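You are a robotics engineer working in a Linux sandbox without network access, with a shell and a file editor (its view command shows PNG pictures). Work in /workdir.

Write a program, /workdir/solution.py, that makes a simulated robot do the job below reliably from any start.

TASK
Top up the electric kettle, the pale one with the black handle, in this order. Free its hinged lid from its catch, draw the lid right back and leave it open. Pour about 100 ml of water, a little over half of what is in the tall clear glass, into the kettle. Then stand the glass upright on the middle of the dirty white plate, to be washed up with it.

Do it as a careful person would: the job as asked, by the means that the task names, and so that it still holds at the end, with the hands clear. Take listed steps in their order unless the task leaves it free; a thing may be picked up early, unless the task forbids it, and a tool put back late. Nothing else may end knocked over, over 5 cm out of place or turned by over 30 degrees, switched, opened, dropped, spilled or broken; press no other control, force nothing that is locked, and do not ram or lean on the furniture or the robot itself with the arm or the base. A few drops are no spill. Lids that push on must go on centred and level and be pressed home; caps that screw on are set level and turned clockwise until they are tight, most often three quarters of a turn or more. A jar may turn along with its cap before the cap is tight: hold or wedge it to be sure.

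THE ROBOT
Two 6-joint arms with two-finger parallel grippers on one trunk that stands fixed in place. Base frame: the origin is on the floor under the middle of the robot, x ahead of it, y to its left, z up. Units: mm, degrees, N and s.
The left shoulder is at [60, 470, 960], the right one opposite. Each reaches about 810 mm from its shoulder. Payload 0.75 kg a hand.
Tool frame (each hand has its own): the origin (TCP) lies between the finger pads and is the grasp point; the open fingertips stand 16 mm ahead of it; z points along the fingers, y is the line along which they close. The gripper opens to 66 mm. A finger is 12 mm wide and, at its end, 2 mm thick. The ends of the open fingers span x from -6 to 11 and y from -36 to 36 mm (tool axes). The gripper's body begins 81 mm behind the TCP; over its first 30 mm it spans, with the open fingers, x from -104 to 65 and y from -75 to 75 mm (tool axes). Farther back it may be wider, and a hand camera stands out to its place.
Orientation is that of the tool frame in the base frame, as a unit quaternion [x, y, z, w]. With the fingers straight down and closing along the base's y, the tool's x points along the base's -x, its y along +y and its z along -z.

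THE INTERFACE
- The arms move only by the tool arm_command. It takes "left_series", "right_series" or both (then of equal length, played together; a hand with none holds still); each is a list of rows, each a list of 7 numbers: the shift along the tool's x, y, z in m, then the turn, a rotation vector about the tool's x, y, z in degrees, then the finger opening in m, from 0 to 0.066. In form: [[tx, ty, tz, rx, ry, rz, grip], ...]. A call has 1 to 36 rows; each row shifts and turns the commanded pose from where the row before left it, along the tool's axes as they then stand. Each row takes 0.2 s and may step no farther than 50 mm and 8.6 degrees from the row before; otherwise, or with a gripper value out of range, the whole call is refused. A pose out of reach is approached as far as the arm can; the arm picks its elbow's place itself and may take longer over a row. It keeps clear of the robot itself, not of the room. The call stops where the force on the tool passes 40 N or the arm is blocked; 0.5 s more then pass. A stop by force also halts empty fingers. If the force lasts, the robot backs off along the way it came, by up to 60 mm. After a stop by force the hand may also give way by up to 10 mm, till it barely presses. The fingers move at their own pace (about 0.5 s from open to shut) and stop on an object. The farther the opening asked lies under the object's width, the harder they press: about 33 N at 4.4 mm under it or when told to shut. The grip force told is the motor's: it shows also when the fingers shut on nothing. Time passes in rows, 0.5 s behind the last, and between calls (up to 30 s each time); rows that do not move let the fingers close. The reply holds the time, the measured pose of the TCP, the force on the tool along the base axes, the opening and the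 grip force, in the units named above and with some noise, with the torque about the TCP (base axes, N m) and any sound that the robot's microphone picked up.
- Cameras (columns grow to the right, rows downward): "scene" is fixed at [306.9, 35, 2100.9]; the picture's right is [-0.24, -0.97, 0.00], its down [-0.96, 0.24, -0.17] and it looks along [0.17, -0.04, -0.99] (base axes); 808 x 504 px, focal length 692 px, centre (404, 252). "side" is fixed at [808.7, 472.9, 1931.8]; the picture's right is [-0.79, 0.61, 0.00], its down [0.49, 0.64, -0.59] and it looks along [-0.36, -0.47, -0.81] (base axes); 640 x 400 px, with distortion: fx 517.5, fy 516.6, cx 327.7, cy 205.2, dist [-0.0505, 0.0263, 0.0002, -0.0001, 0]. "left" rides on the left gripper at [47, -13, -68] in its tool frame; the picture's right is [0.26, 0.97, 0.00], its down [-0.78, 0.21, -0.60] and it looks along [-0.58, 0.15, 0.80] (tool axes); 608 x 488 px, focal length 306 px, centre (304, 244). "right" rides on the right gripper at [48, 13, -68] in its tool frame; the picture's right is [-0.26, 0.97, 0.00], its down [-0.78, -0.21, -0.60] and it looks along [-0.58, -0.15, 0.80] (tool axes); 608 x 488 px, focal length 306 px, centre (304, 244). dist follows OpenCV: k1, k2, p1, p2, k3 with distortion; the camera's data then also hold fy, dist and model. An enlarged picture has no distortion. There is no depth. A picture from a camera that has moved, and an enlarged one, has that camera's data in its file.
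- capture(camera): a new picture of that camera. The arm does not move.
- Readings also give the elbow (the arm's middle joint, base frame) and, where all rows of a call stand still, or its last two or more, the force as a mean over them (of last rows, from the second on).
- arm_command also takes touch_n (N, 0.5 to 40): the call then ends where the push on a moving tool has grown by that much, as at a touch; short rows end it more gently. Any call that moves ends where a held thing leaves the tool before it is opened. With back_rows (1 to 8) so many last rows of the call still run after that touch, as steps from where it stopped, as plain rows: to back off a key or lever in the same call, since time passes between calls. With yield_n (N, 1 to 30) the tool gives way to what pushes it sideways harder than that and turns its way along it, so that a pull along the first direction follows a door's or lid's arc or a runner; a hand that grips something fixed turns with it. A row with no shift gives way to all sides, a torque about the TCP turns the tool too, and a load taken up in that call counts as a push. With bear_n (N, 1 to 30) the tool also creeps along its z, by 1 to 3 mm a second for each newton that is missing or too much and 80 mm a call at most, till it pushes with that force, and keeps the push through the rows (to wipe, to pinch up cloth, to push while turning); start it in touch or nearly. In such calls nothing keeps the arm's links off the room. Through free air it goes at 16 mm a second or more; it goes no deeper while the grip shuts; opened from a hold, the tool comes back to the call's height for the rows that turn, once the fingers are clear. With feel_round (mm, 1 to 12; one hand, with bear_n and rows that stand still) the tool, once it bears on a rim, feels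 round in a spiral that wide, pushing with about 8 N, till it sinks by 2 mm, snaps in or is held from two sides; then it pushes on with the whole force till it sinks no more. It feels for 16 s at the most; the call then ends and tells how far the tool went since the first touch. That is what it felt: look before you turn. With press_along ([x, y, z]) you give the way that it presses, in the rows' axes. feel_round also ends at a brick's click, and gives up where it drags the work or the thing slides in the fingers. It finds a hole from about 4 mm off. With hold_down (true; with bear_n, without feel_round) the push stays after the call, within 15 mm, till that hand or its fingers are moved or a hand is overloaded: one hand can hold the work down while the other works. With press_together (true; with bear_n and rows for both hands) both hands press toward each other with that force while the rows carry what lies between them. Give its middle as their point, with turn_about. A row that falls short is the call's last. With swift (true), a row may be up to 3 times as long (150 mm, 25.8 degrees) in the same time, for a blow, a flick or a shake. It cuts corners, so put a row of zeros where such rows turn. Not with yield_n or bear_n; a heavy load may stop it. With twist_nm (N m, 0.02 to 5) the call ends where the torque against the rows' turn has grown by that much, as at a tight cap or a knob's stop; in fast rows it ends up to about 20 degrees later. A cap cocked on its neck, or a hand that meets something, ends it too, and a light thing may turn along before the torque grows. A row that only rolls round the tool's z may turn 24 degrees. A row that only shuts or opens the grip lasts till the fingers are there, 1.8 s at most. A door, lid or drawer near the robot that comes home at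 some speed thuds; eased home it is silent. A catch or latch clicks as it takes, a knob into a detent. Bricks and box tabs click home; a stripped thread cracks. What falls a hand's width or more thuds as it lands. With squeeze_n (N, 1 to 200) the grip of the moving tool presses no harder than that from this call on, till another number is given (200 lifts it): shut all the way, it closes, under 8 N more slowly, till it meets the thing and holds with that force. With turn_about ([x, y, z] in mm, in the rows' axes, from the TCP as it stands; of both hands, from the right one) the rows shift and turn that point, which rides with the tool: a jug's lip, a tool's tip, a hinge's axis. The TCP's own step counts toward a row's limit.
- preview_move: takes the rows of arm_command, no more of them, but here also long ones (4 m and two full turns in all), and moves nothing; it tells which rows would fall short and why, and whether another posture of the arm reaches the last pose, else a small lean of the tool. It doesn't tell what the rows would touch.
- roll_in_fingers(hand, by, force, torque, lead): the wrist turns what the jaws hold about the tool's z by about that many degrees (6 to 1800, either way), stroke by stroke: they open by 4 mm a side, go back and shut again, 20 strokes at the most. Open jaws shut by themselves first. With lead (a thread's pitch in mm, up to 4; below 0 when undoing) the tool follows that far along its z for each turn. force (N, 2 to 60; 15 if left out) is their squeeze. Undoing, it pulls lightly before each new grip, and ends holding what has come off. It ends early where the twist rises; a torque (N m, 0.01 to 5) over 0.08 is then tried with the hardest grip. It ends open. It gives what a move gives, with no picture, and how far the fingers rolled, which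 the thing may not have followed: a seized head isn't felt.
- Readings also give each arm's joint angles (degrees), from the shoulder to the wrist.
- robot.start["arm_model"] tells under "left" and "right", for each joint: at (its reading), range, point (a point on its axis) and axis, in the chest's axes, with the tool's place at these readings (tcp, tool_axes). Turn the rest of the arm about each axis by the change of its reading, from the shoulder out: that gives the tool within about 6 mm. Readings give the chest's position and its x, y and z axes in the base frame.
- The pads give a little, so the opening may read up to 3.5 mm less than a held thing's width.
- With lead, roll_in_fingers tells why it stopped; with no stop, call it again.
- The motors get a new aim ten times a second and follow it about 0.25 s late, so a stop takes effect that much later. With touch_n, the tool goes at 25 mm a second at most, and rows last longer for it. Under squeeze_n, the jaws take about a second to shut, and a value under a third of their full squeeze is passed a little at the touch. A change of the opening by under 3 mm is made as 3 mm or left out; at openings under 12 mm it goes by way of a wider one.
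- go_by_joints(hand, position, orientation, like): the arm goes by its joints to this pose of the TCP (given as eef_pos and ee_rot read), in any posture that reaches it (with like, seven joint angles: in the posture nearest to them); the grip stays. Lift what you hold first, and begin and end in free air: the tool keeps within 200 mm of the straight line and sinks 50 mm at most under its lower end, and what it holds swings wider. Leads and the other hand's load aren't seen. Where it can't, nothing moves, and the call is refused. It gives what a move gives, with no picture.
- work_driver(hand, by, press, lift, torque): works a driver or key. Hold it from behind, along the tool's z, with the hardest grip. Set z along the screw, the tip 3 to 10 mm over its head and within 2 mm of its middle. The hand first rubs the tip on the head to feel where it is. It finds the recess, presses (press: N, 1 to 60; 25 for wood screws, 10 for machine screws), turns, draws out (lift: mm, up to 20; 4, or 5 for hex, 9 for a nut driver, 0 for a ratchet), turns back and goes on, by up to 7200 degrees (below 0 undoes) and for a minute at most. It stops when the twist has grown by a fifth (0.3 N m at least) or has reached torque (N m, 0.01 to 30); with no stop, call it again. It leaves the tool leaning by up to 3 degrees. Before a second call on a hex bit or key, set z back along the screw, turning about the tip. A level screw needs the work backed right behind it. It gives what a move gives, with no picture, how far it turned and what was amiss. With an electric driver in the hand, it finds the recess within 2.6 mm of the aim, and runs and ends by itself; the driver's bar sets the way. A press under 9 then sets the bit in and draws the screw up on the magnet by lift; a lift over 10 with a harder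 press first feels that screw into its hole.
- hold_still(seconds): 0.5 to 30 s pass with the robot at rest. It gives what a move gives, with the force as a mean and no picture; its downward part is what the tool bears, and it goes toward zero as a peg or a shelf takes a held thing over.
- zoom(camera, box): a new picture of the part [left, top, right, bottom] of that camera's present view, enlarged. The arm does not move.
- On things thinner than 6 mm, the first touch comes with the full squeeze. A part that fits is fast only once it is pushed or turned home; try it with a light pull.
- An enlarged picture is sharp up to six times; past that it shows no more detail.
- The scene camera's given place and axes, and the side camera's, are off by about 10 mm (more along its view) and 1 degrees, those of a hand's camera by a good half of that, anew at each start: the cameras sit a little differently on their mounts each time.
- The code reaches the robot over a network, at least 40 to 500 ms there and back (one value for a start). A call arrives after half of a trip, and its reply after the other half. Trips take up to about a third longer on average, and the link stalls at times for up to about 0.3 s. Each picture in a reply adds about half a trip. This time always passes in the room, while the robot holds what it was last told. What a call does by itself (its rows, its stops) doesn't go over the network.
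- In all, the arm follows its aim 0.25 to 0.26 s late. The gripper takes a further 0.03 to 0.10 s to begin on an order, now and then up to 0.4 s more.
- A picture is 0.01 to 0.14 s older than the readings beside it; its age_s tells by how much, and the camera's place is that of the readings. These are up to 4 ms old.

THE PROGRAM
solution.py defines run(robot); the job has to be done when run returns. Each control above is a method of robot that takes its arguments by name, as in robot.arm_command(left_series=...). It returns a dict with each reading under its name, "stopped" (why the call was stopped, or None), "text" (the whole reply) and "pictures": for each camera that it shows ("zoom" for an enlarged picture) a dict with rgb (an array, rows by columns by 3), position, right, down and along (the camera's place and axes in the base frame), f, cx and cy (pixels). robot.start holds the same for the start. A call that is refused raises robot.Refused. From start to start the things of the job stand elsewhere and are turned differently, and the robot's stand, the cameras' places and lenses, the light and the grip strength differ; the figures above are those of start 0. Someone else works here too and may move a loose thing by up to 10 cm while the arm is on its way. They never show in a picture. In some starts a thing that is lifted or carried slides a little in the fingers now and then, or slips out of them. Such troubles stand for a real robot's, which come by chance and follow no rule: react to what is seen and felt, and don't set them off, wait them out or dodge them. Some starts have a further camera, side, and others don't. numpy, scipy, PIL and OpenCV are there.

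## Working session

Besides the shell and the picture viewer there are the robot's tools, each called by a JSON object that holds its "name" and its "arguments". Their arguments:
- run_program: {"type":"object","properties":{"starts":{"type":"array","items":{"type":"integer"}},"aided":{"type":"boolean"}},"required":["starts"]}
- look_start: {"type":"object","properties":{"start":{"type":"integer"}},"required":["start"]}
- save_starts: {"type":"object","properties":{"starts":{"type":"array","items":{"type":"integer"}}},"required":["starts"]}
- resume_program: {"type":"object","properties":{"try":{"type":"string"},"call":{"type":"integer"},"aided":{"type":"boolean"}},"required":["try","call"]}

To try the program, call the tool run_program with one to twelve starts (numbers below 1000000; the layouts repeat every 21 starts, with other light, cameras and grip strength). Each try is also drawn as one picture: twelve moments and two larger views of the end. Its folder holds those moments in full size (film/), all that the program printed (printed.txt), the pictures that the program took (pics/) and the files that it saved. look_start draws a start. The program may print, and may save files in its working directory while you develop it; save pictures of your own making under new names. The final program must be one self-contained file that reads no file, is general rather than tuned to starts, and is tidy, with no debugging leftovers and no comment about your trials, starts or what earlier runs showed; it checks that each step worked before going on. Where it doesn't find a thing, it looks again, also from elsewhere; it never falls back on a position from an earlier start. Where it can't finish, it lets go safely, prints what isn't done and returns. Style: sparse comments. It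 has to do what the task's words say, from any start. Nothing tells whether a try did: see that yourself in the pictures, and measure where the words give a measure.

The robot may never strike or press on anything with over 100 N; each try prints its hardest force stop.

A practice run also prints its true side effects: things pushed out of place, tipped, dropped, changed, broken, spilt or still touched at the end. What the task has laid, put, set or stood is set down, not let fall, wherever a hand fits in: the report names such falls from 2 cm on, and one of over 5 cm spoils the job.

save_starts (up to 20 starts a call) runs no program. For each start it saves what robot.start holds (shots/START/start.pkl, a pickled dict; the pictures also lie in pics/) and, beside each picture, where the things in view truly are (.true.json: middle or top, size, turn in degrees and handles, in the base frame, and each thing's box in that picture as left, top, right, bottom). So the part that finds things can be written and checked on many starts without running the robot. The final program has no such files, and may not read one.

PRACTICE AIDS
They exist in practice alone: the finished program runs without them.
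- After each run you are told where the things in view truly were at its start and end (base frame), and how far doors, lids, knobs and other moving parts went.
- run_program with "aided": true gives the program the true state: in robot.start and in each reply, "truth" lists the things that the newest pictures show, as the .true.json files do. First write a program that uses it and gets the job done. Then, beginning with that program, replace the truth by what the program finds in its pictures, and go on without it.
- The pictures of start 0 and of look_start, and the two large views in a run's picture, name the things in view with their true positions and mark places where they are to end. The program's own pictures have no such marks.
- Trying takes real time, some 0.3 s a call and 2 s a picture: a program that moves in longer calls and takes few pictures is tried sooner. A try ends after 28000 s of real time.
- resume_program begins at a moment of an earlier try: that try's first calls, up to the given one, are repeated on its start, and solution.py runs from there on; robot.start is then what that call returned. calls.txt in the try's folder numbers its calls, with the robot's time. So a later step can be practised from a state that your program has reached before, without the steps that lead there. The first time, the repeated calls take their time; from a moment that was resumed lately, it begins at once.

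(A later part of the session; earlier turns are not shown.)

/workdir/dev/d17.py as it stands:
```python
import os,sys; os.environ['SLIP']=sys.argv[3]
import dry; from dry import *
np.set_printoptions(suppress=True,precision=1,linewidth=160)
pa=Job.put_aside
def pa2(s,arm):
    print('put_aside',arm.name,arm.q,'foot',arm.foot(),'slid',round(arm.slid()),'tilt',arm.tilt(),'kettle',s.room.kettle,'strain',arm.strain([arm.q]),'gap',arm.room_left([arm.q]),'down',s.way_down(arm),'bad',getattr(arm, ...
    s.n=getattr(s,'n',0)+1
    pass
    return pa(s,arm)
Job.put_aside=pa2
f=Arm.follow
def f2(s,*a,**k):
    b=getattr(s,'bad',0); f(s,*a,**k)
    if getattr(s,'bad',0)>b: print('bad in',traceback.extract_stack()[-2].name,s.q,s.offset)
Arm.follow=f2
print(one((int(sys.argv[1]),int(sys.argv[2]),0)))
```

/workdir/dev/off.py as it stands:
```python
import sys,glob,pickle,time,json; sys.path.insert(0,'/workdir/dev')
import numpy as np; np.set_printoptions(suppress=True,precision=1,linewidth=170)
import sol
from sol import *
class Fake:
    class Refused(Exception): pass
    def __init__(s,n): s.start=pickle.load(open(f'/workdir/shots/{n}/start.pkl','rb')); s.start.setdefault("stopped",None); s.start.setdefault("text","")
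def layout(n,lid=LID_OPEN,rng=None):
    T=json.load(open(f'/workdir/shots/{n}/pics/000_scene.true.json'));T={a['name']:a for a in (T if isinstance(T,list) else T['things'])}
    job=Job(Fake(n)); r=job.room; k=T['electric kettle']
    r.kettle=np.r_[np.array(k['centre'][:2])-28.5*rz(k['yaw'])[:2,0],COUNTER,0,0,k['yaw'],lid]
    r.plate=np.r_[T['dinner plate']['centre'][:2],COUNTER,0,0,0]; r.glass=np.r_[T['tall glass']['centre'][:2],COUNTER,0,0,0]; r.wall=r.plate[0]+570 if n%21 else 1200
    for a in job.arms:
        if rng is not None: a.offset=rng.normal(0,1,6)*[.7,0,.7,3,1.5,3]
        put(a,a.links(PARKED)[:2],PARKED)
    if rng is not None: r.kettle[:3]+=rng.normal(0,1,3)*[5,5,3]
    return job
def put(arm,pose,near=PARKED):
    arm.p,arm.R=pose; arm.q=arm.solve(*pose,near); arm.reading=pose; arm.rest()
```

```bash
cd /workdir; cat src/e_run.py
```

```text
# ---------------------------------------------------------------- the job

class Job:
    def __init__(self, robot):
        self.robot, self.room = robot, Room()
        self.left, self.right = self.arms = [Arm(robot, name, self.room) for name in ('left', 'right')]
        self.shifts = {}            # by thing: where a hand sees it, less where the scene camera does
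        self.kettle_picture = None  # from above, when a hand last saw the kettle
        self.levels = []            # scores for the water's level, from each look since the glass was last tipped
        self.full_ml = None
        self.tipped = 0.0           # the farthest tilt so far
        self.stuck = []             # an arm for each time it held the glass and found no way to pour
        self.todo = ['opening the lid', 'pouring the water', 'standing the glass on the plate']

    def other(self, arm):
        return self.right if arm is self.left else self.left

    def holder(self):
        return next((arm for arm in self.arms if arm.load is not None), None)

    def park(self, *arms):
        for arm in arms:
            arm.travel(PARKED)

    # ---- looking

    def overhead(self, point=None, half=None):
        """The scene camera's picture, or an enlarged part of it round a point."""
        whole = View(self.robot.capture(camera='scene')['pictures']['scene'])
        if point is None:
            return whole
        size = np.array(whole.rgb.shape[1::-1])
        span = np.minimum(size / size[1] * half * whole.f / np.linalg.norm(point - whole.eye), size / 2)
        middle = whole.project(point).clip(span, size - span)
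        box = [int(v) for v in (*(middle - span), *(middle + span))]
        return View(self.robot.zoom(camera='scene', box=box)['pictures']['zoom'])

    def shift(self, name, size):
        return np.pad(self.shifts.get(name, next(iter(self.shifts.values()), np.zeros(3))), (0, size - 3))

    def kettle_from_above(self):
        """The kettle's pose by the scene camera, or None."""
        near, value = find_body(self.overhead(), np.array([500, 0, COUNTER, 0, 0, 0, 0]), 520)
        if value < 0.68:
            return None
        view = self.overhead(near[:3] + 130 * UP, 170)
        return view.on_counter(find_kettle(view, near, 6), 170) + self.shift('kettle', 7)

    def plate_from_above(self):
        view = self.overhead()
        pose, value = find_plate(view, np.array([500, 0, COUNTER, 0, 0, 0]), 560, 18)
        return view.on_counter(pose, 24) + self.shift('plate', 6) if value > 0.8 else None

    def views_round(self, arm, foot, height, distance, dip):
        """Pictures of a place from a few viewpoints, and then of the places round it; each with its place."""
        if foot is None:
            foot = np.array([500, 150 * arm.side, COUNTER])
        for dx, dy in ((0, 0), (110, 0), (-110, 0), (0, -150), (0, 150), (0, -300), (0, 300)):
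            place = foot[:3] + [dx, dy, 0]
            for q in itertools.islice(arm.viewpoints(place + height * UP, distance, dip), 0, 1 if dx or dy else 9, 4):
                try:
                    way = arm.route(q)
                except Trouble:
                    continue
                arm.travel(q, way)
                yield arm.look(), place

    def learn_shift(self, name, above, pose):
        if above is not None and apart(above, pose) < (30 if self.shifts else 70):
            self.shifts[name] = self.shift(name, 3) + pose[:3] - above[:3]

    def see_kettle(self, arm, anew):
        """Look at the kettle till two looks agree; anew where it may stand elsewhere."""
        room, above = self.room, None
        if anew:
            self.park(*self.arms)
            above = self.kettle_from_above()
            if above is not None:
                room.kettle, room.doubtful = above, [above]
        looks = [] if room.kettle is None else [room.kettle]
        for view, place in self.views_round(arm, room.kettle, 150, 270, 32):
            bodies = [find_body(view, np.r_[place, 0, 0, 0, 0], 130)[0]]
            if room.kettle is not None and apart(bodies[0], room.kettle) > 8:
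                bodies.append(np.pad(room.kettle[:3], (0, 4)))
            poses = [find_kettle(view, body, 4, room.kettle) for body in bodies]
            sharp = [sharpness(view, kettle_outline, pose, 0.72) for pose in poses]
            pose = poses[np.argmax(sharp)]
            if max(sharp) > 0.19:
                if any(alike(look, pose) for look in looks):
                    room.kettle, room.doubtful, self.kettle_picture = pose, [], self.overhead()
                    return self.learn_shift('kettle', above, pose)
                looks.append(pose)
            room.doubtful = looks
        raise Trouble('the kettle is not found')

    def kettle_stays(self):
        """Whether the kettle and its lid look from above as they did when a hand last saw them."""
        kettle = self.room.kettle - self.shift('kettle', 7)
        top = np.concatenate([ring(62, RIM, 3), swing(ring(50, 200, 3)[None], kettle[6:])[0]]).reshape(-1, 3)
        return likeness(self.kettle_picture, self.overhead(), kettle[:3] + top @ rz(kettle[5]).T) > 0.55

    def see_plate(self):
        above = self.plate_from_above()
        if above is not None:
            self.room.plate = above
        for view, place in self.views_round(self.right, self.room.plate, 0, 380, 50):
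            pose, _ = find_plate(view, np.r_[place, 0, 0, 0], 130, 4)
            if sharpness(view, plate_outline, pose) > 0.25:
                self.room.plate = pose
                return self.learn_shift('plate', above, pose)
        raise Trouble('the plate is not found')

    def could_stand(self, feet):
        return self.room.kettle_gap((feet + 20 * UP)[None])[0] > 12

    def see_glass(self, arm):
        room = self.room
        last = room.glass
        if last is None:
            last = (room.plate[:3] + room.kettle[:3]) / 2 + 28 * unit(room.kettle[:3] - room.plate[:3])
        for view, place in self.views_round(arm, last, 70, 280, 33):
            pose = find_glass(view, np.r_[place, 0, 0, 0], 150, self.could_stand)
            room.glass = pose if sharpness(view, glass_outline, pose) > 0.17 else None
            if room.glass is not None:
                return self.levels.append(level_scores(view, pose))
        raise Trouble('the glass is not found')

    def survey(self):
        for arm in self.arms:
            arm.calibrate()
            self.park(arm)
        self.room.kettle = self.kettle_from_above()
        if self.room.kettle is None:
            self.see_kettle(self.left, False)
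            self.park(self.left)
        self.see_plate()
        self.see_glass(self.right)

    # ---- the lid

    def open_lid(self):
        if self.room.glass is None or self.room.plate is None:
            self.survey()
        arm = self.left
        self.see_kettle(arm, True)
        for attempt in range(5):
            if self.room.kettle[6] > LID_OPEN - 8:
                return
            plans = lid_plans(self.arms, self.room.kettle)
            if not plans or attempt == 4:
                break
            _, arm, pinch, parts = plans[attempt % len(plans)]
            self.park(self.other(arm))
            swung = self.swing_lid(arm, pinch, *parts, strict=0.85 ** attempt)
            self.see_kettle(arm, not swung)
        raise Trouble('the lid could not be opened')

    def swing_lid(self, arm, pinch, way_in, arc, way_out, strict):
        """Gives False where the kettle or its knob is not where it was seen."""
        room = self.room

        def follow(path, *pace):
            arm.follow(placed(room.kettle, path), *pace)

        arm.travel(arm.trace(placed(room.kettle, way_in + arc))[0])
        for station in way_in[:2]:
            follow([station])
            view = arm.look()
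            pose = fit_kettle(view, room.kettle, 3)
            if sharpness(view, kettle_outline, pose) < 0.11 * strict or apart(pose, room.kettle) > 20:
                follow(way_in[:1])
                return False
            room.kettle = pose
        follow(way_in[1:2])
        arm.settle()
        follow(way_in[2:] + arc[:1], 8)
        if pinch:
            arm.settle()
            arm.set_grip(0, squeeze_n=18)
            arm.wait(0.8)
            if not 17 < arm.opening < 30:
                arm.set_grip(WIDE, squeeze_n=200)
                follow(way_in[::-1])
                return False
        follow(arc[1:], 5, 3.5)
        room.kettle[6] = LID_OPEN
        if pinch:
            arm.set_grip(50, squeeze_n=200)
        follow(way_out, 12)
        arm.set_grip(WIDE)
        return True

    # ---- the glass

    def see_load(self, arm, water=False):
        """Look how the glass sits in the fingers, and maybe at the water in it."""
        view = arm.look(at_load=True)
        R = arm.R
        axis = R @ arm.load[1]
        lean = unit(np.cross(UP, axis)) * np.degrees(np.arccos(axis[2].clip(-1, 1)))
        pose = fit_held_glass(view, np.r_[arm.foot(), lean], arm.p, R[:, 1])
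        if sharpness(view, held_outline, pose) > 0.08:
            arm.load = R.T @ (pose[:3] - arm.p), R.T @ spin(pose[3:]) @ UP
            if water:
                self.levels.append(level_scores(view, pose - np.pad(SIDE_LEVEL * UP, (0, 3))))

    def take(self, arm):
        """Get the glass into a hand; where that can't reach it, the other stands it nearer first."""
        other = self.other(arm)
        if arm.load is not None:
            return
        in_reach = other.load is None and self.room.glass is not None and grasp_plan(arm, self.room.glass[:3])
        if in_reach and self.pick_up(arm):
            return
        if other.load is not None or self.pick_up(other):
            self.set_down(other, self.free_spot(other, arm))
        if not self.pick_up(arm):
            raise Trouble(f'the {arm.name} hand cannot get at the glass')

    def pick_up(self, arm):
        """Gives False where the glass stands out of this hand's reach."""
        self.park(self.other(arm))
        for attempt in range(4):
            self.see_glass(arm)
            plan = grasp_plan(arm, self.room.glass[:3])
            if plan is None:
                return False
            if self.grasp(arm, *plan[1:], strict=0.85 ** attempt):
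                return True
        raise Trouble('the glass could not be taken')

    def grasp(self, arm, swerve, lifting_place, strict):
        """Close in on the glass, look by look, and lift it; gives False where it is not there or not held well."""
        room = self.room
        slide = lifting_place - room.glass[:3]

        def station(back, up=0):
            return holding(arm, GRIP_LOAD, room.glass[:3] + UP * up, swerve, back)

        arm.travel(arm.usual(*station(115, 20)))
        for back, up, reach, sharp in ((115, 20, 12, 0.155), (66, 4, 6, 0.14), (34, 0, 3, 0.11)):
            arm.follow([station(back, up)])
            view = arm.look()
            pose = find_glass(view, room.glass, reach, self.could_stand)
            if sharpness(view, glass_outline, pose) < sharp * strict:
                arm.follow([station(115, 20)])
                return False
            room.glass = pose
        arm.follow([station(32)])
        arm.settle(2)
        arm.follow([station(0)], 8)
        arm.set_grip(0)
        if arm.opening < 50:
            arm.set_grip(WIDE)
            arm.follow([station(115, 20)], 12)
            return False
        arm.load, room.held = GRIP_LOAD, True
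        self.see_load(arm)
        if slide.any():
            room.glass[:3] += slide
            arm.follow([station(0, 3)], 5)
        arm.follow([station(0, 50)], 10)
        self.see_load(arm)
        stalled = arm.goal[0][2] - arm.p[2] > 22
        if stalled:
            arm.strength *= 0.975
        if stalled or not arm.holds_well():
            self.lower(arm, room.glass[:3], swerve)
        return arm.load is not None

    def carry(self, arm, goal):
        """Take the glass to a tool pose, looking at it on the way; gives False where it has slid and is not there."""
        for attempt in range(4):
            path, foot = carry_path(arm, goal), arm.load[0]
            try:
                for part in np.array_split(np.arange(len(path)), 1 + len(path) // 9):
                    arm.follow([path[i] for i in part], 10, 3)
                    self.see_load(arm)
                    if np.linalg.norm(arm.load[0] - foot) > 15 and part[-1] < len(path) - 1:
                        if arm.slid() > 45:
                            raise Trouble('the glass has slid to its rim')
                        return False
            except Short:
                arm.regain()
                continue
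            if abs(arm.q[3] - arm.usual(*goal)[3]) < 100:
                return True
        return False

    def free_spot(self, giver, taker=None):
        """A free place on the counter where a hand can stand the glass: for another to take it, or else close by."""
        room = self.room
        feet = [xyz(x, y, COUNTER) for x in room.front() + np.arange(5, 250, 20) for y in np.arange(-200, 200, 20)]
        feet = np.array(feet + [xyz(*room.glass[:2], COUNTER)] * bool(room.front() < room.glass[0]))
        least, spot = np.inf, None
        for foot, gap in zip(feet, room.glass_gap(feet)):
            ways = stances(giver, foot) if gap > 20 else []
            if ways:
                far = apart(foot, room.glass) / 200 if taker else apart(foot, giver.p) / 40
                cost = ways[0][0] + max(0, 70 - gap) / 15 + far
                plan = cost < least and grasp_plan(taker or giver, foot)
                if plan and cost + plan[0] < least:
                    least, spot = cost + plan[0], foot
        if spot is None:
            raise Trouble('there is no free place for the glass')
        return spot

    def set_down(self, arm, foot, again=None):
        """Stand the glass on a foot; again gives that place anew, once the glass is over it."""
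        for attempt in range(4):
            ways = stances(arm, foot, arm.load)
            if not ways:
                break
            swerve = ways[0][1]
            there = self.carry(arm, holding(arm, arm.load, foot + 50 * UP, swerve))
            before, foot = foot, again() if again else foot
            if there and apart(before, foot) < 10:
                arm.follow([holding(arm, arm.load, foot + 24 * UP, swerve)], 10)
                self.see_load(arm)
                arm.follow([holding(arm, arm.load, foot + 16 * UP, swerve)], 10)
                arm.settle()
                return self.lower(arm, foot, swerve)
        raise Trouble(f'the {arm.name} hand cannot stand the glass there')

    def lower(self, arm, foot, swerve):
        """Lower the glass till the hand stays behind its aim, let go and draw back."""
        def station(up, back=0):
            return holding(arm, load, foot + UP * up, swerve, back)

        load = arm.load
        for down in range(4, 35 + int(max(arm.slid(), 0)), 5):
            arm.follow([station(-down)], 3)
            short = arm.p[2] - arm.goal[0][2]
            if short > 5:
                break
        arm.load, self.room.held, self.room.glass = None, False, np.r_[foot, 0, 0, 0]
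        foot = foot + UP * (short - down)
        arm.follow([station(-2)], 3)
        arm.set_grip(WIDE)
        arm.follow([station(5, 8), station(13, 45)], 8)
        arm.follow([station(25, 115)])

    # ---- pouring

    def pourer(self):
        """The arm that is to pour; the left one has to hand the glass over afterwards."""
        plans = {arm: pour_plans(arm, GRIP_LOAD) for arm in self.arms}
        costs = {arm: plans[arm][0][0] + 5 * self.stuck.count(arm) for arm in self.arms if plans[arm]}
        if len(costs) == 2:
            try:
                self.free_spot(self.left, self.right)
                if not grasp_plan(self.left, self.room.glass[:3]):
                    self.free_spot(self.right, self.left)
                costs[self.left] += 3
            except Trouble:
                return self.right
        if not costs:
            raise Trouble('no hand can pour into the kettle')
        return min(costs, key=costs.get)

    def line_up(self, arm, pour=None):
        """Hold the glass upright beside the kettle's mouth, unless a pour has left it there; gives the way to pour."""
        for attempt in range(4):
            load, there = arm.load, True
            if pour is None:
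                plans = pour_plans(arm, load)
                if not plans:
                    self.stuck.append(arm)
                    raise Trouble(f'the {arm.name} hand cannot pour')
                pour = plans[0][1]
                self.check_kettle()
                there = self.carry(arm, pour.pose(load, 0))
            arm.wait(2)
            self.see_load(arm, water=self.tipped > 0)
            if not arm.holds_well():
                break
            if there and np.linalg.norm(arm.load[0] - load[0]) < 9 + 4 * attempt:
                return pour
            pour = None
        raise Trouble('the glass slides in the fingers')

    def check_kettle(self):
        if not self.kettle_stays():
            raise Trouble('the kettle or its lid has moved')

    def water_seen(self, least, most):
        """The ml in the glass by its level; it is likely between two amounts, and rather the lesser."""
        ml = np.array([water_ml(level) for level in LEVELS])
        score = sum(self.levels) / max(len(self.levels), 1)
        beyond = ml - ml.clip(least, most)
        return ml[np.argmax(score - 0.1 * (beyond / 22) ** 4 - 0.0003 * np.abs(ml - least))]

    def water_left(self, arm, least, most):
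        """The ml in the held glass; where that seems over most, it is seen against another background too."""
        if not self.levels or (len(self.levels) == 1 and self.water_seen(least, self.full_ml) > most):
            arm.follow([(arm.goal[0] + 35 * UP, arm.goal[1])], 10)
            arm.wait(2)
            self.see_load(arm, water=True)
        return self.water_seen(least, self.full_ml)

    def tip(self, arm, pour, target):
        """Tip the glass to a tilt, let the water run, and turn it upright again."""
        brim = min(max(tilt_keeping(self.full_ml), self.tipped), target) - 7
        self.check_kettle()
        load = arm.load
        try:
            arm.follow(pour.path(load, 0, brim), 15, 4)
            self.see_load(arm)
            if not arm.holds_well():
                raise Trouble('the glass slides in the fingers')
            load = arm.load
            arm.follow([pour.pose(load, brim)], 10)
            arm.settle()
            tilt = target - 1.5 + np.clip(brim - arm.tilt(), -3, 3)
            arm.follow(pour.path(load, brim, tilt), 5, 0.7)
            for _ in range(3):
                more = min(target - arm.tilt(), 3)
                if more < 0.3:
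                    break
                arm.follow(pour.path(load, tilt, tilt + more), 5, 0.5)
                tilt += more
            arm.wait(4)
        finally:
            if arm.load is not None:
                self.tipped, self.levels = max(self.tipped, arm.tilt()), []
                if arm.tilt() > brim:
                    arm.follow(pour.path(load, arm.tilt(), brim)[1:], 10, 2.5)
                    arm.wait(1)
                arm.follow(pour.path(load, min(arm.tilt(), brim), 0), 15, 4)

    def top_up(self):
        """Tip the glass as far as its shape says; then make up what its level shows missing."""
        arm = self.holder() or self.pourer()
        self.take(arm)
        self.full_ml = self.full_ml or self.water_seen(1.6 * POUR_ML, 2 * POUR_ML)
        pour, wanted = self.line_up(arm), self.full_ml - POUR_ML
        for attempt in range(4):
            by_tilt = min(self.full_ml, kept_at(self.tipped))
            left = self.water_left(arm, by_tilt, wanted + 10) if self.tipped else self.full_ml
            target = min(tilt_keeping(wanted) + 0.9 * (tilt_keeping(by_tilt) - tilt_keeping(left)), 83)
            if left < wanted + 10 or target < self.tipped + 0.3 or attempt == 3:
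                break
            self.tip(arm, pour, target)
            pour = self.line_up(arm, pour)
        if abs(left - wanted) > 20:
            print(f'Not done: the right amount of water ({self.full_ml - left:.0f} ml were poured).')

    # ---- the plate

    def plate_middle(self):
        above = self.plate_from_above()
        if above is not None and apart(above, self.room.plate) > 8:
            self.room.plate = above
        return self.room.plate[:3] + PLATE_FLOOR * UP

    def stand_glass(self):
        self.take(self.right)
        self.set_down(self.right, self.plate_middle(), self.plate_middle)
        self.see_glass(self.right)
        self.park(*self.arms)
        if apart(self.room.glass, self.plate_middle()) > 18:
            raise Trouble('the glass does not stand on the middle of the plate')

    # ---- all steps

    def way_down(self, arm):
        """Where the counter right below the held glass is free: that place and the hand's swerve, else None."""
        if arm.load is None or arm.lost:
            return None
        foot, swerve = xyz(*arm.foot()[:2], COUNTER), arm.swerve(*arm.goal)
        if not -10 < foot[0] - self.room.front() < 255 or self.room.glass_gap(foot[None])[0] < 5:
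            return None
        path = [holding(arm, arm.load, place, swerve) for place in np.linspace(arm.foot(), foot, 12)]
        qs = arm.trace([arm.goal] + path, arm.q)
        clear = qs is not None and arm.room_left(qs, ('load', 'counter', 'plate')).min() > 5
        return (foot, swerve) if clear and stances(arm, foot, arm.load, [swerve]) else None

    def put_aside(self, arm):
        """Stand the glass at a free spot, or right below where it has slid far or cannot be carried there."""
        way = self.way_down(arm)
        if not (arm.slid() > 45 and way and grasp_plan(arm, way[0])):
            try:
                return self.set_down(arm, self.free_spot(arm))
            except Trouble:
                if not self.way_down(arm):
                    raise
        foot, swerve = self.way_down(arm)
        arm.follow([holding(arm, arm.load, foot + min(arm.foot()[2] - COUNTER, 10) * UP, swerve)], 10, 3)
        self.lower(arm, foot, swerve)

    def let_go(self):
        """Stand the glass somewhere free, and take both hands away."""
        for arm in self.arms:
            if arm.lost:
                arm.regain()
        if self.holder():
            self.put_aside(self.holder())
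        for arm in self.arms:
            arm.back_off()
        self.park(*self.arms)

    def lid_stays_open(self):
        return self.kettle_picture is not None and self.room.kettle[6] > LID_OPEN - 8 and self.kettle_stays()

    def work(self):
        steps = dict(zip(self.todo, (self.open_lid, self.top_up, self.stand_glass)))
        lid, trouble = self.todo[0], None
        for attempt in range(10):
            try:
                if trouble:
                    self.let_go()
                if lid not in self.todo and not self.lid_stays_open():
                    self.todo.insert(0, lid)
                while self.todo:
                    steps[self.todo[0]]()
                    del self.todo[0]
                if self.lid_stays_open():
                    return None
                trouble = 'the kettle or its lid has moved'
            except Exception as caught:
                trouble = str(caught) or type(caught).__name__
            self.let_go()
        return trouble


def run(robot):
    job = Job(robot)
    trouble = job.work()
    if trouble:
        print(f"Not done: {', '.join(job.todo) or 'the last check'} ({trouble}).")
```

```bash
cd /workdir; cat src/c_arm.py
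```

```text
# ---------------------------------------------------------------- room to move

def cylinder_gap(p, radius, top):
    side, above = np.hypot(p[..., 0], p[..., 1]) - radius, p[..., 2] - top
    return np.hypot(side.clip(0), above.clip(0)) + np.maximum(side, above).clip(None, 0)


def rod_gap(p, a, b, radius):
    t = (((p - a) @ (b - a)) / ((b - a) @ (b - a))).clip(0, 1)
    return np.linalg.norm(p - a - t[..., None] * (b - a), axis=-1) - radius


def lid_gap(p, angle):
    p = swing(p, -np.asarray(angle, float))
    r = np.hypot(p[..., 0], p[..., 1])
    out = np.maximum(r - 58, -43 - p[..., 0])
    off = np.maximum(p[..., 2] - 209 + 7 * (r.clip(0, 58) / 58) ** 2, RIM - p[..., 2])
    return np.hypot(out.clip(0), off.clip(0)) + np.maximum(out, off).clip(None, 0)


class Room:
    """What is known of the things, and how far points are from them."""

    def __init__(self):
        self.kettle = self.glass = self.plate = self.wall = None
        self.held = False
        self.doubtful = []  # poses that the kettle may have; it may be open or shut there, and turned any way

    def in_kettle(self, points):
        return (points - self.kettle[:3]) @ rz(self.kettle[5])

    def kettle_gap(self, points, lid=None):
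        p = self.in_kettle(points)
        lid = [self.kettle[6]] if lid is None else lid
        switch = rz(-62)[:, 0]
        rods = [(HANDLE[0], HANDLE[2], 12), (HANDLE[2], HANDLE[3], 12), (HANDLE[3], HANDLE[5], 12),
                (HANDLE[5], HANDLE[7], 16), (xyz(-52, 0, 165), xyz(-64, 0, 184), 15),
                (80 * switch + 22 * UP, 108 * switch + 22 * UP, 17)]
        gaps = [cylinder_gap(p, kettle_radius(p[..., 2].clip(0, RIM)), RIM), lid_gap(p, lid)]
        return np.min(gaps + [rod_gap(p, *rod) for rod in rods], 0)

    def in_sight(self, eye, target):
        if self.kettle is None or apart(target, self.kettle) < 60:
            return True
        return self.kettle_gap(np.linspace(eye, target, 20)[None]).min() > 22

    def front(self):
        """The least x at which the glass stands safely on the counter."""
        return self.wall - 675

    def glass_gap(self, feet):
        return self.gap((feet + 20 * UP)[None], ('glass', 'counter'))[0] - 32

    def gap(self, points, skip=(), lid=None):
        """Distance of points (M, N, 3) from all that must not be touched."""
        x, y, z = np.moveaxis(points, -1, 0)
        gaps = [SIDE_WALL - y]
        if 'counter' not in skip:
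            gaps.append(z - COUNTER)
        if self.wall:
            gaps += [np.maximum(self.wall - 300 - x, z - 1150), np.maximum(self.wall - 370 - x, 1390 - z)]
        if self.kettle is None:
            gaps.append(np.maximum(230 - x, z - COUNTER - 235))
        else:
            gaps.append(self.kettle_gap(points, lid))
            if lid is None:
                knob = swing(KNOB[None, None], [self.kettle[6]])
                gaps.append(np.linalg.norm(self.in_kettle(points) - knob, axis=-1) - 13)
        for pose in self.doubtful:
            gaps += [cylinder_gap(points - pose[:3], 137, 190), cylinder_gap(points - pose[:3], 100, 305)]
        if self.plate is not None and 'plate' not in skip:
            gaps.append(cylinder_gap(points - self.plate[:3], 135, 25))
        if not self.held and 'glass' not in skip:
            if self.glass is None:
                gaps.append(np.maximum(250 - x, z - COUNTER - GLASS_TOP))
            else:
                gaps.append(cylinder_gap(points - self.glass[:3], 32, GLASS_TOP))
        return np.min(gaps, 0)


# ---------------------------------------------------------------- arms

UPPER_ARM, FOREARM, HAND, KINK = 305.9, 300.0, 200.0, 11.3
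JOINT_MIN = np.array([-120, -95, 34, -165, -98, -168])
JOINT_MAX = np.array([120, 66, 168, 165, 119, 168])
PARKED = np.array([0, -44, 112, 0, 45, 0.0])
FACING_WALL = np.array([PARKED, [-5, -46, 120, 82, 36, 21], [-5, -46, 120, -82, 36, -21], [0, -30, 74, 0, 88, 0]])
HAND_BALLS = np.array(
    [(x, y, -87, 17) for x in (-12, 6) for y in range(-60, 61, 24)]
    + [(48, 8, -76, 21), (48, -8, -76, 21), (38, 0, -102, 22), (-85, 0, -113, 35), (-50, 0, -118, 20)]
    + [(0, 0, z, 42) for z in (-125, -150, -175, -200)], float)
FINGER = [(x, y, z) for z, xs, ys in ((16, (-1.6, 8.6), (0, 2)), (6, (-5, 11), (1, 6)), (-6, (-9, 14), (2, 11)),
                                      (-22, (-15, 18), (4, 18)), (-40, (-21, 23), (5, 25)), (-58, (-27, 27), (5, 28)))
          for x in xs for y in ys]
FINGER_COVER = [(-4, -1.5, 18), (11, -1.5, 18), (11, 4, 18), (-4, 4, 18), (-27, 5, -50), (-27, 33, -50),
                (21, 2, -25), (19, 23, -25), (22, 5, -45), (22, 33, -45)]


class Arm:
    def __init__(self, robot, name, room):
        self.robot, self.name, self.room = robot, name, room
        self.side = 1 if name == 'left' else -1
        self.shoulder = np.array([60, 470 * self.side, 960.0])
        self.signs = np.array([-self.side, 1, 1, -self.side, 1, -self.side])
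        self.mount = nominal_mount(self.side)
        self.offset = np.zeros(6)   # the joints' true angles less their readings
        self.load = None            # the held glass's foot and axis in the tool frame
        self.grip = WIDE
        self.strength = 1077.0
        self.calibrated, self.lost = False, True
        self.lead = np.zeros(3)     # how far the big joints are sent on against their friction
        self.note(robot.start)
        self.rest()

    def note(self, reply):
        read = np.delete(reply[self.name + '_joint angles'], 2) * self.signs
        self.reading = np.array(reply[self.name + '_eef_pos']), Rot.from_quat(reply[self.name + '_ee_rot']).as_matrix()
        self.q = read + self.offset
        p, self.R = self.links(self.q)[:2]
        self.p = p + self.reading[0] - self.links(read)[0]
        self.opening = reply[self.name + '_opening']
        stopped = reply['stopped'] or ''
        if self.load is not None and (self.opening < 48 or 'left the tool' in stopped):
            self.room.glass = np.r_[self.p[:2], COUNTER, 0, 0, 0]
            self.load, self.room.held = None, False
            self.give_up(Trouble('the glass has left the fingers'))
        if stopped:
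            self.give_up(Trouble(f'the {self.name} arm {stopped}'))
        if 'out of reach' in reply['text']:
            self.give_up(Short(f'the {self.name} arm fell short'))

    def give_up(self, trouble):
        self.rest()
        self.lost = True
        raise trouble

    def rest(self):
        self.goal, self.sent, self.posture = (self.p, self.R), self.reading, self.q

    def links(self, q):
        R = rz(q[0])
        elbow = self.shoulder + R @ ry(q[1] + KINK)[:, 2] * UPPER_ARM
        R = R @ ry(q[1] + q[2])
        wrist = elbow + R[:, 2] * FOREARM
        R = R @ rz(q[3]) @ ry(q[4]) @ rz(q[5])
        return wrist + R[:, 2] * HAND, R, elbow, wrist

    def solve(self, p, R, near):
        """The posture for a pose that is nearest to a given one, within the arm's limits or not."""
        w = p - R[:, 2] * HAND - self.shoulder
        bend = np.arccos(((w @ w - UPPER_ARM ** 2 - FOREARM ** 2) / (2 * UPPER_ARM * FOREARM)).clip(-1, 1))
        lean = np.arctan2(np.hypot(w[0], w[1]), w[2])
        lean -= np.arctan2(FOREARM * np.sin(bend), UPPER_ARM + FOREARM * np.cos(bend))
        lean, bend = np.degrees([lean, bend])
        M = (rz(bearing(w)) @ ry(lean + bend)).T @ R
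        q4 = bearing(M[:, 2]) if np.hypot(M[0, 2], M[1, 2]) > 0.01 else near[3]
        q4 = near[3] + (q4 - near[3] + 90) % 180 - 90
        M = rz(q4).T @ M
        return np.array([bearing(w), lean - KINK, bend + KINK, q4, bearing(M[[2, 0], 2]), bearing(M[1, [1, 0]])])

    def allowed(self, q):
        """Within the joints' ranges, with the wrist well ahead of the shoulder's axis."""
        ahead = np.sin(np.radians([q[1] + KINK, q[1] + q[2]])) @ [UPPER_ARM, FOREARM]
        return ahead > 60 and (q - self.offset > JOINT_MIN).all() and (q - self.offset < JOINT_MAX).all()

    def joints(self, p, R, near):
        q = self.solve(p, R, near)
        return q if self.allowed(q) else None

    def usual(self, p, R):
        """The posture for a pose with the wrist bent the way that leads to all others without a flip."""
        q = self.solve(p, R, PARKED)
        return self.solve(p, R, q - [0, 0, 0, 180 * np.sign(q[3]), 0, 0]) if q[4] < 0 and abs(q[3]) > 5 else q

    def trace(self, poses, near=None):
        """Postures along a path of poses; None if it is out of reach or the wrist would whip round."""
        out, near = [], self.usual(*poses[0]) if near is None else near
        for p, R in poses:
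            q = self.joints(p, R, near)
            if q is None or (out and np.abs(q - near).max() > 32):
                return None
            out.append(q)
            near = q
        return np.array(out)

    def stretch(self, postures):
        """A cost for working near the end of the reach."""
        return ((62 - postures[:, 2].min()).clip(0) / 10) ** 2

    def strain(self, postures):
        """The shoulder's load at each posture with the full glass, as a share of what it surely raises."""
        def moment(q):
            p, _, elbow, wrist = self.links(q)
            return np.dot([0.74, 0.8, 0.85], np.array([p, elbow, wrist]) - self.shoulder) @ rz(q[0])[:, 0]
        return np.array([moment(q) for q in postures]) / self.strength

    def tilt(self):
        return float(np.degrees(np.arccos((self.R @ self.load[1])[2].clip(-1, 1))))

    def foot(self):
        return self.p + self.R @ self.load[0]

    def slid(self):
        """How far the glass sits below its usual place in the fingers."""
        return -self.load[0] @ self.load[1] - GRIP_HEIGHT

    def holds_well(self):
        return self.slid() < 24 and self.load[1] @ GRIP_AXIS > np.cos(np.radians(12))

    def glass_points(self):
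        foot, axis = self.load
        t = np.linspace(0, 2 * np.pi, 10, endpoint=False)[:, None]
        side = unit(np.cross(axis, UP))
        hoop = 32 * (side * np.cos(t) + np.cross(axis, side) * np.sin(t))
        return np.concatenate([foot + h * axis + hoop for h in np.linspace(0, GLASS_TOP, 9)])

    def room_left(self, postures, skip=(), lid=None, opening=None, fingers=True):
        """The least gap to the room at each posture."""
        p, R, elbow, wrist = (np.array(a) for a in zip(*map(self.links, postures)))
        balls = HAND_BALLS
        if fingers:
            tips = np.concatenate(finger_points(FINGER, self.opening if opening is None else opening))
            balls = np.r_[balls, np.c_[tips, np.ones(len(tips))]]
        if self.load is not None and 'load' not in skip:
            skin = self.glass_points()
            balls = np.r_[balls, np.c_[skin, np.ones(len(skin))]]
        hand = p[:, None] + balls[:, :3] @ R.transpose(0, 2, 1)
        forearm = elbow[:, None] + (wrist - elbow)[:, None] * np.linspace(0, 0.85, 6)[:, None]
        behind_elbow = np.array([[self.shoulder + rz(q[0]) @ ry(q[1])[:, 2] * 300] for q in postures])
        radii = np.r_[balls[:, 3], np.full(6, 44), 32]
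        to_room = self.room.gap(np.concatenate([hand, forearm, behind_elbow], 1), skip, lid) - radii
        to_base = cylinder_gap(hand - self.shoulder, 85, 70) - balls[:, 3]
        return np.minimum(to_room.min(1), to_base.min(1))

    def give(self, q):
        """By how much weight and friction hold the three big joints off their aims."""
        reach, laden = apart(self.links(q)[3], self.shoulder) / 1000, self.load is not None
        return (np.array([0, 0.1 - 3.9 * reach - 0.55 * laden, -0.28 - 0.37 * laden]),
                np.array([0.12, 0.42 + 1.45 * reach, 0.43]))

    def order(self, q):
        """The pose to ask for so that the arm comes to a posture."""
        weight, friction = self.give(q)
        turn, self.posture = (q - self.posture)[:3], q
        want = (self.lead + 12 * turn).clip(np.minimum(self.lead, -friction), np.maximum(self.lead, friction))
        self.lead = want + (want.clip(-friction, friction) - want) * (np.abs(turn) / 6).clip(0, 1)
        return self.links(q - self.offset + np.pad(weight + self.lead, (0, 3)))[:2]

    def rows_to(self, q):
        (p0, R0), self.sent = self.sent, self.order(q)
        shift, turn = self.sent[0] - p0, turn_of(R0.T @ self.sent[1])
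        n = 1 + int(max(np.linalg.norm(shift) / 48, np.linalg.norm(turn) / 8.4))
        shift, turn = shift @ R0 / n / 1000, turn / n
        return [np.r_[shift @ spin(turn * i), turn, self.grip / 1000].tolist() for i in range(n)]

    def send(self, poses, **options):
        """One row to a pose, or more, turning the joints evenly, where the hand or the forearm has far to go."""
        rows, self.posture = [], self.solve(*self.goal, self.q)
        for p, R in poses:
            q = self.solve(p, R, self.posture)
            size = max(np.linalg.norm(p - self.goal[0]) / 40, np.linalg.norm(turn_of(R.T @ self.goal[1])) / 7.5,
                       abs(q[3] - self.posture[3]) / 15)
            for posture in np.linspace(self.posture, q, 2 + int(size))[1:]:
                rows += self.rows_to(posture)
            self.goal = p, R
        for i in range(0, len(rows), 36):
            self.note(self.robot.arm_command(**{self.name + '_series': rows[i:i + 36]}, **options))
        if np.linalg.norm(self.goal[0] - self.p) > 70:
            self.give_up(Trouble(f'the {self.name} arm is held back'))

    def follow(self, poses, mm=20.0, degrees=5.0):
        """Move through poses, easing in and out, by about mm and degrees a row at most."""
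        poses = [self.goal] + list(poses)
        legs = [(a, b[0] - a[0], turn_of(a[1].T @ b[1])) for a, b in zip(poses, poses[1:])]
        size = np.array([max(np.linalg.norm(d) / mm, np.linalg.norm(r) / degrees, 1e-6) for _, d, r in legs])
        pace = np.ones(int(np.ceil(size.sum())) + 2)
        pace[[0, -1]] = 0.35
        ends, rows = np.cumsum(size), []
        for s in np.cumsum(pace) / pace.sum() * ends[-1]:
            i = min(np.searchsorted(ends, s), len(legs) - 1)
            (p, R), d, r = legs[i]
            part = 1 - (ends[i] - s) / size[i]
            rows.append((p + d * part, R @ spin(r * part)))
        self.send(rows)

    def settle(self, within=3.0):
        """In free air, make up for what is left of the joints' give."""
        for _ in range(4):
            off = np.linalg.norm(self.goal[0] - self.p)
            if off > 25:
                raise Trouble(f'the {self.name} hand is not where it was sent')
            if off < within:
                return
            miss = (self.solve(self.goal[0], self.R, self.q) - self.solve(self.p, self.R, self.q))[:3]
            miss *= np.abs(miss) > [0.08, 0.2, 0.2]
            friction = self.give(self.q)[1]
            back = (miss != 0) & (self.lead * np.sign(miss) < 0.3 * friction)
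            more = (self.lead + 0.6 * miss).clip(-friction - 0.9, friction + 0.9)
            self.lead = np.where(back, 0.5 * friction * np.sign(miss), more)
            self.send([self.goal])

    def set_grip(self, opening, **options):
        self.grip = opening
        self.send([self.goal] * 3, **options)

    def wait(self, seconds):
        self.send([self.goal] * round(seconds / 0.2))

    def regain(self):
        """At the start and after a stop the motors' aim is unknown: set it anew, a little higher."""
        for lift in (12, 6, 20):
            self.rest()
            goal = self.p + lift * UP, self.R
            q = self.solve(*goal, self.q)
            p, R = self.order(q)
            with contextlib.suppress(self.robot.Refused):
                reply = self.robot.go_by_joints(
                    hand=self.name, position=p.tolist(), orientation=Rot.from_matrix(R).as_quat().tolist(),
                    like=np.insert((q - self.offset) * self.signs, 2, 0).tolist())
                self.goal, self.sent, self.lost = goal, (p, R), False
                return self.note(reply)
        self.rest()

    def back_off(self):
        """Open the fingers and, where they are close to something, draw them straight back."""
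        self.set_grip(WIDE, squeeze_n=200)
        (p, R), gap = self.goal, self.room_left([self.q])[0]
        for back in (75, 50, 25) if gap < 25 else ():
            qs = self.trace([(p - R[:, 2] * t, R) for t in np.linspace(0, back, 4)], self.q)
            if qs is not None and self.room_left(qs[-1:])[0] > gap:
                return self.follow([(p - R[:, 2] * back, R)], 10)

    def route(self, goal):
        """Postures to pass on a free way to a goal."""
        start = self.q
        ends = self.room_left([start, goal])

        def free(marks):
            if not all(map(self.allowed, marks[1:-1])):
                return False
            qs = np.concatenate([np.linspace(a, b, 2 + int(np.abs(b - a).max() / 3)) for a, b in zip(marks, marks[1:])])
            tcp = np.array([self.links(q)[0] for q in qs])
            need = np.min([end - 3 + 0.2 * np.linalg.norm(tcp - at, axis=1) for end, at in zip(ends, tcp[[0, -1]])], 0)
            return (self.room_left(qs) > np.minimum(need, 35)).all()

        def raised(q, shoulder, elbow, scatter=0):
            q = q - [0, shoulder, elbow, 0, 0, 0] + RNG.normal(0, scatter, 6)
            return np.r_[q[:4], max(q[4], min(start[4], goal[4], 20)), q[5]]

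        ways = [[]]
        for lift in ((10, -3), (20, -6), (35, -10), (8, 16), (15, 30), (22, 44)):
            a, b = raised(start, *lift), raised(goal, *lift)
            ways += [[a], [b], [a, b]]
        ways += [[PARKED]] + [[raised(q, 15, RNG.choice([-5, 25]), 14) for q in (start, goal)] for _ in range(400)]
        for way in ways:
            if free([start] + way + [goal]):
                return way + [goal]
        raise Trouble(f'the {self.name} arm has no free way')

    def travel(self, goal, way=None):
        """Take the empty hand to a posture, turning all joints evenly from each mark to the next."""
        for attempt in range(5):
            start = self.solve(*self.goal, self.q)
            if np.abs(goal - start).max() < 1.5:
                return
            marks, poses, way = [start] + (way or self.route(goal)), [], None
            for a, b in zip(marks, marks[1:]):
                rows = 2 + int(max(np.abs(b - a).max() / 5, np.linalg.norm(self.links(b)[0] - self.links(a)[0]) / 25))
                t = np.linspace(0, 1, rows + 1)[1:, None]
                poses += [self.links(q)[:2] for q in a + (b - a) * t * t * (3 - 2 * t)]
            try:
                self.send(poses)
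            except Short:
                self.regain()
        raise Trouble(f'the {self.name} arm does not come to its posture')

    def look(self, at_load=False):
        """A picture from the hand, with the camera's true place and axes, and what blocks its view marked."""
        self.send([self.goal])
        view = View(self.robot.capture(camera=self.name)['pictures'][self.name])
        view.eye, view.axes = self.p + self.R @ self.mount[0], self.R @ self.mount[1]
        for finger in finger_points(FINGER_COVER, self.opening):
            view.hide(self.p + finger @ self.R.T)
        if self.load is not None and not at_load:
            view.hide(self.p + self.glass_points() @ self.R.T)
        return view

    def facing_wall(self, postures):
        for yaw in (0, -10, -20):
            for q in postures:
                self.travel(np.r_[(q[0] + yaw) * self.side, q[1:]])
                yield

    def find_mount(self):
        """Find how the camera sits on the hand, from the dark fingers before the bright wall."""
        self.travel(PARKED)
        self.set_grip(30)
        views = [(self.look(), self.opening)]
        self.set_grip(WIDE)
        for _ in self.facing_wall([PARKED]):
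            views.append((self.look(), self.opening))
            self.mount, value = fit_mount(views, self.side)
            if value > 0.42:
                break
        if value < 0.3:
            raise Trouble(f'the {self.name} camera does not show the fingers')

    def find_offsets(self):
        """Find by how much the joints' readings err, from the tiles on the wall."""
        def misses(x):
            offset, cant = np.insert(x[:5], 1, 0), spin([*x[5:], 0])
            return np.array([turn_of(R.T @ self.links(read + offset)[1] @ cant) for read, R, _ in seen])

        def errors(x):
            return np.r_[misses(x).ravel() / 0.4, x / [2, 3, 8, 5, 8, 0.8, 0.8]]

        seen, x = [], np.zeros(7)
        for _ in self.facing_wall(FACING_WALL):
            tiles = fit_tiles(self.look())
            if tiles is None:
                continue
            seen.append((self.q - self.offset, tiles[0] @ self.R, tiles[1]))
            x = least_squares(errors, x, loss='soft_l1').x
            change = np.insert(x[:5], 1, 0) - self.offset
            self.offset, self.q = self.offset + change, self.q + change
            self.goal = self.links(self.posture + change)[:2]
            good = np.linalg.norm(misses(x), axis=1) < 1
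            if good.sum() == len(FACING_WALL):
                break
        if len(seen) < 3 or good.sum() < 3:
            raise Trouble(f'the {self.name} camera does not show the tiles')
        self.mount = tuple(spin([*x[5:], 0]) @ part for part in self.mount)
        self.room.wall = np.median([row[2] for row in seen])

    def calibrate(self):
        if self.lost:
            self.regain()
        if not self.calibrated:
            self.find_mount()
            self.find_offsets()
            self.calibrated = True

    def upright(self, p, axis, swerve=0.0):
        """The pose at p that sets an axis of the tool upright, the fingers swerving from straight out."""
        return p, erect(axis, bearing(p - self.shoulder) + swerve)

    def swerve(self, p, R):
        return wrapped(bearing(R[:, 2]) - bearing(p - self.shoulder))

    def viewpoints(self, target, distance, dip):
        """Free postures, best first, whose camera has a clear view down at a target, below the fingertips."""
        yaws = bearing(target - self.shoulder) + np.array([0, -20, 20, -40, 40])
        for farther, steeper, yaw in itertools.product((1, 0.8, 1.25, 1.6, 0.65), (0, 12, -10), yaws):
            R = aim(yaw, dip + steeper + 16)
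            eye = target - aim(yaw, dip + steeper)[:, 2] * distance * farther
            q = self.joints(eye - R @ (self.mount[0] * [1, 0, 1]), R, PARKED)
            if q is not None and q[2] > 45 and self.room_left([q])[0] > 28 and self.room.in_sight(eye, target):
                yield q
```

```bash
cd /workdir/dev; time python3 d17.py 2 6 0.15 2>&1 | tail -30; cat x_slide.py
```

```text
put_aside left [  2.3  10.6  76.5 -67.1  45.8  71.9] foot [ 618.3  362.8 1081.1] slid 62 tilt 2.2598147447456474 kettle [ 520.4  263.9  914.4    0.     0.  -141.    84.2] strain [0.8] gap [27.8] down (array([618.3, 362.8, 910. ]), np.float64(-29.531621011194403)) bad 0 front 425.0 swerve -29.531621011194403
(2, 6, '', 'the left hand cannot get at the glass', ['<35>', '<20>', '[the glass slides in the fingers]', 'LETGO', 'downl', '[the left hand cannot get at the glass]', 'LETGO', '[the left hand cannot get at the glass]', 'LETGO', '[the left hand cannot get at the glass]', 'LETGO', '[the left hand cannot get at the glass]', 'LETGO', '[the left hand cannot get at the glass]', 'LETGO', '[the left hand cannot get at the glass]', 'LETGO', '[the left hand cannot get at the glass]', 'LETGO', '[the left hand cannot get at the glass]', 'LETGO', '[the left hand cannot get at the glass]', 'LETGO'], 49.15229105949402, [0, 0])

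# dev: stands in for a long slide, behind the program's back, somewhere in a carry
_X = dict(rng=None, done=0, legs=0, inside=False)
_see = Job.see_load; _carry = Job.carry
def _carry2(self, arm, goal):
    _X['inside'] = True
    try: return _carry(self, arm, goal)
    finally: _X['inside'] = False
def _see2(self, arm, water=False):
    if _X['rng'] is None: _X['rng'] = np.random.default_rng(int(abs(self.robot.start['pictures']['scene']['position'][0] * 10)))
    rng = _X['rng']
    foot = arm.p + arm.R @ arm.load[0]
    if _X['inside'] and _X['done'] < 2 + (self.tipped > 0) and arm.slid() < 15 and foot[2] < COUNTER + 125 and foot[0] > self.room.front() - 20 and self.room.glass_gap(xyz(*foot[:2], COUNTER)[None])[0] > 8 and rng.random() < .6:
        (p, R), load, d = arm.goal, arm.load, rng.choice([35, 55, 70, 80])
        down = foot[2] - COUNTER
        d = min(d, down + 3)
        qs = arm.trace([(p - t * UP, R) for t in np.linspace(0, down + 5, 8)], arm.q)
        if qs is not None and arm.room_left(qs, ('glass', 'load', 'counter', 'plate'), opening=WIDE).min() > 10 and arm.strain(qs).max() < .99:
            _X['done'] += 1
            _log('XSLIDE', d, foot); _SUM.append(f'[slide {d:.0f}]')
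            arm.follow([(p - (down + 4) * UP, R)], 8)
            arm.load = None; z = arm.p[2]
            arm.set_grip(WIDE)
            arm.follow([(xyz(*p[:2], z + d), R)], 8)
            arm.set_grip(0); arm.load = load
            arm.follow([(p, R)], 8)
    return _see(self, arm, water)
Job.see_load = _see2; Job.carry = _carry2
real	0m49.635s
user	0m49.687s
sys	0m0.116s
```

```bash
cd /workdir/dev; cat d17.py; cat dry.py | head -150
```

```text
import os,sys; os.environ['SLIP']=sys.argv[3]
import dry; from dry import *
np.set_printoptions(suppress=True,precision=1,linewidth=160)
pa=Job.put_aside
def pa2(s,arm):
    print('put_aside',arm.name,arm.q,'foot',arm.foot(),'slid',round(arm.slid()),'tilt',arm.tilt(),'kettle',s.room.kettle,'strain',arm.strain([arm.q]),'gap',arm.room_left([arm.q]),'down',s.way_down(arm),'bad',getattr(arm,'bad',0),'front',s.room.front(),'swerve',arm.swerve(*arm.goal),flush=True)
    s.n=getattr(s,'n',0)+1
    pass
    return pa(s,arm)
Job.put_aside=pa2
f=Arm.follow
def f2(s,*a,**k):
    b=getattr(s,'bad',0); f(s,*a,**k)
    if getattr(s,'bad',0)>b: print('bad in',traceback.extract_stack()[-2].name,s.q,s.offset)
Arm.follow=f2
print(one((int(sys.argv[1]),int(sys.argv[2]),0)))
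"""kinematic dry run: python3 dry.py seed moved(0/1) reps [layouts]"""
from off import *
import traceback
from multiprocessing import Pool
def send(self,poses,**o):
    for p,R in poses:
        self.q=self.solve(p,R,self.q); self.goal=p,R; self.p,self.R=p,R
        if not self.allowed(self.q): self.bad=getattr(self,'bad',0)+1
    self.opening=self.grip if self.grip else self.pinch
Arm.send=send; Arm.settle=lambda s,w=3:None; Arm.pinch=61
Arm.look=lambda s,**k:None
import os; SLIP=float(os.environ.get('SLIP',0))
class Dry(Job):
    slips=0
    def see_kettle(s,arm,anew):
        if anew: s.park(*s.arms)
        for _ in s.views_round(arm,s.room.kettle,150,270,32): return
        raise Trouble('no kettle view')
    def see_glass(s,arm):
        for _ in s.views_round(arm,s.room.glass,70,280,33):
            s.room.glass=np.r_[s.room.glass[:2]+s.rng.normal(0,2,2),COUNTER+2,0,0,0]; return
        raise Trouble('no glass view')
    def see_load(s,arm,water=False):
        if arm.load is GRIP_LOAD: s.slid=0; s.lean=0
        foot=arm.p+arm.R@arm.load[0]
        if SLIP and s.slips<3 and arm.load is not GRIP_LOAD and s.rng.random()<SLIP:
            s.slips+=1; d=s.rng.choice([20,35,50,70,85]); floor=COUNTER+6*(apart(foot,s.room.plate)<100)
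            d=max(0,min(d,foot[2]-floor,88-s.slid)); s.slid+=d; s.lean=s.rng.normal(0,7)*(d>25); s.ev.append(f'<{d:.0f}>')
        h=71+s.slid+abs(s.rng.normal(0,2)); ax=aim(0,14+s.lean+s.rng.normal(0,1)+3*(s.tipped>0)*s.piv,s.rng.normal(0,.4)).T@UP
        arm.load=(np.array([2.,0,3])+s.rng.normal(0,1,3)-h*ax,ax)
    def kettle_stays(s): return True
    def lid_stays_open(s): return s.room.kettle[6]>70
    def plate_from_above(s): return None
    def water_seen(s,e,d): return 177 if not s.tipped else e
    def swing_lid(s,arm,*a,**k):
        arm.pinch=22; sol.fit_kettle=lambda v,n,r:n
        r=Job.swing_lid(s,arm,*a,**k); arm.pinch=61; s.room.kettle[6]=82+s.rng.normal(1,1.5); return r
    def let_go(s): s.ev.append('LETGO'); Job.let_go(s)
    def lower(s,arm,foot,swerve):
        load=arm.load; arm.load,s.room.held,s.room.glass=None,False,np.r_[foot,0,0,0]; arm.set_grip(WIDE)
        arm.follow([holding(arm,load,foot+25*UP,swerve,115)]); s.ev.append('down'+arm.name[0])
sol.sharpness=lambda *a:1; sol.find_glass=lambda v,n,r,f:n
_init=Trouble.__init__
def one(a):
    n,seed,moved=a; rng=np.random.default_rng([n,seed]); job=layout(n,0,rng); job.__class__=Dry; job.rng=rng; job.ev=[]; job.piv=rng.choice([0,0,1,2.5]); r=job.room; what=''
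    for arm in job.arms: arm.lost=False
    if moved:
        what=rng.choice(['glass','glass','kettle','plate']); thing=getattr(r,what); old=thing.copy()
        for _ in range(500):
            t=rng.uniform(0,6.28); thing[:2]=old[:2]+rng.uniform(40,100)*np.array([np.cos(t),np.sin(t)])
            ring_=r.plate[:3]+ring(134,20,4).reshape(-1,3)
            if r.glass_gap(r.glass[None,:3])[0]>15 and r.kettle_gap(ring_[None]).min()>10 and r.wall-700+{'glass':32,'kettle':80,'plate':110}[what]<thing[0]<r.wall-330 and thing[1]<520: break
        what+=str((thing-old)[:2].round())
    def init(s,*m):
        _init(s,*m); f=traceback.extract_stack()
        if not any(x.name in('views_round','pourer') for x in f): job.ev.append('['+m[0]+']')
    Trouble.__init__=init
    t=time.time(); res=job.work()
    return n,seed,what,res,job.ev,time.time()-t,[getattr(a,'bad',0) for a in job.arms]
if __name__=='__main__':
    seed,moved,reps=map(int,sys.argv[1:4]); Ls=list(map(int,sys.argv[4:])) or range(21)
    tot=fail=tr=0
    with Pool(2) as P:
        for n,s,what,res,ev,t,bad in P.imap(one,[(n,seed+k,moved) for n in Ls for k in range(reps)]):
            tot+=1; fail+=bool(res); tr+='LETGO' in ev
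            if res or any(e[0]=='[' and not (SLIP and ('slid' in e)) for e in ev) or any(bad): print(n,s,what,'FAIL' if res else 'ok',' '.join(ev)[:330],f'{t:.0f}s',bad,flush=True)
    print(tot,'runs',fail,'failed',tr,'with trouble')
```

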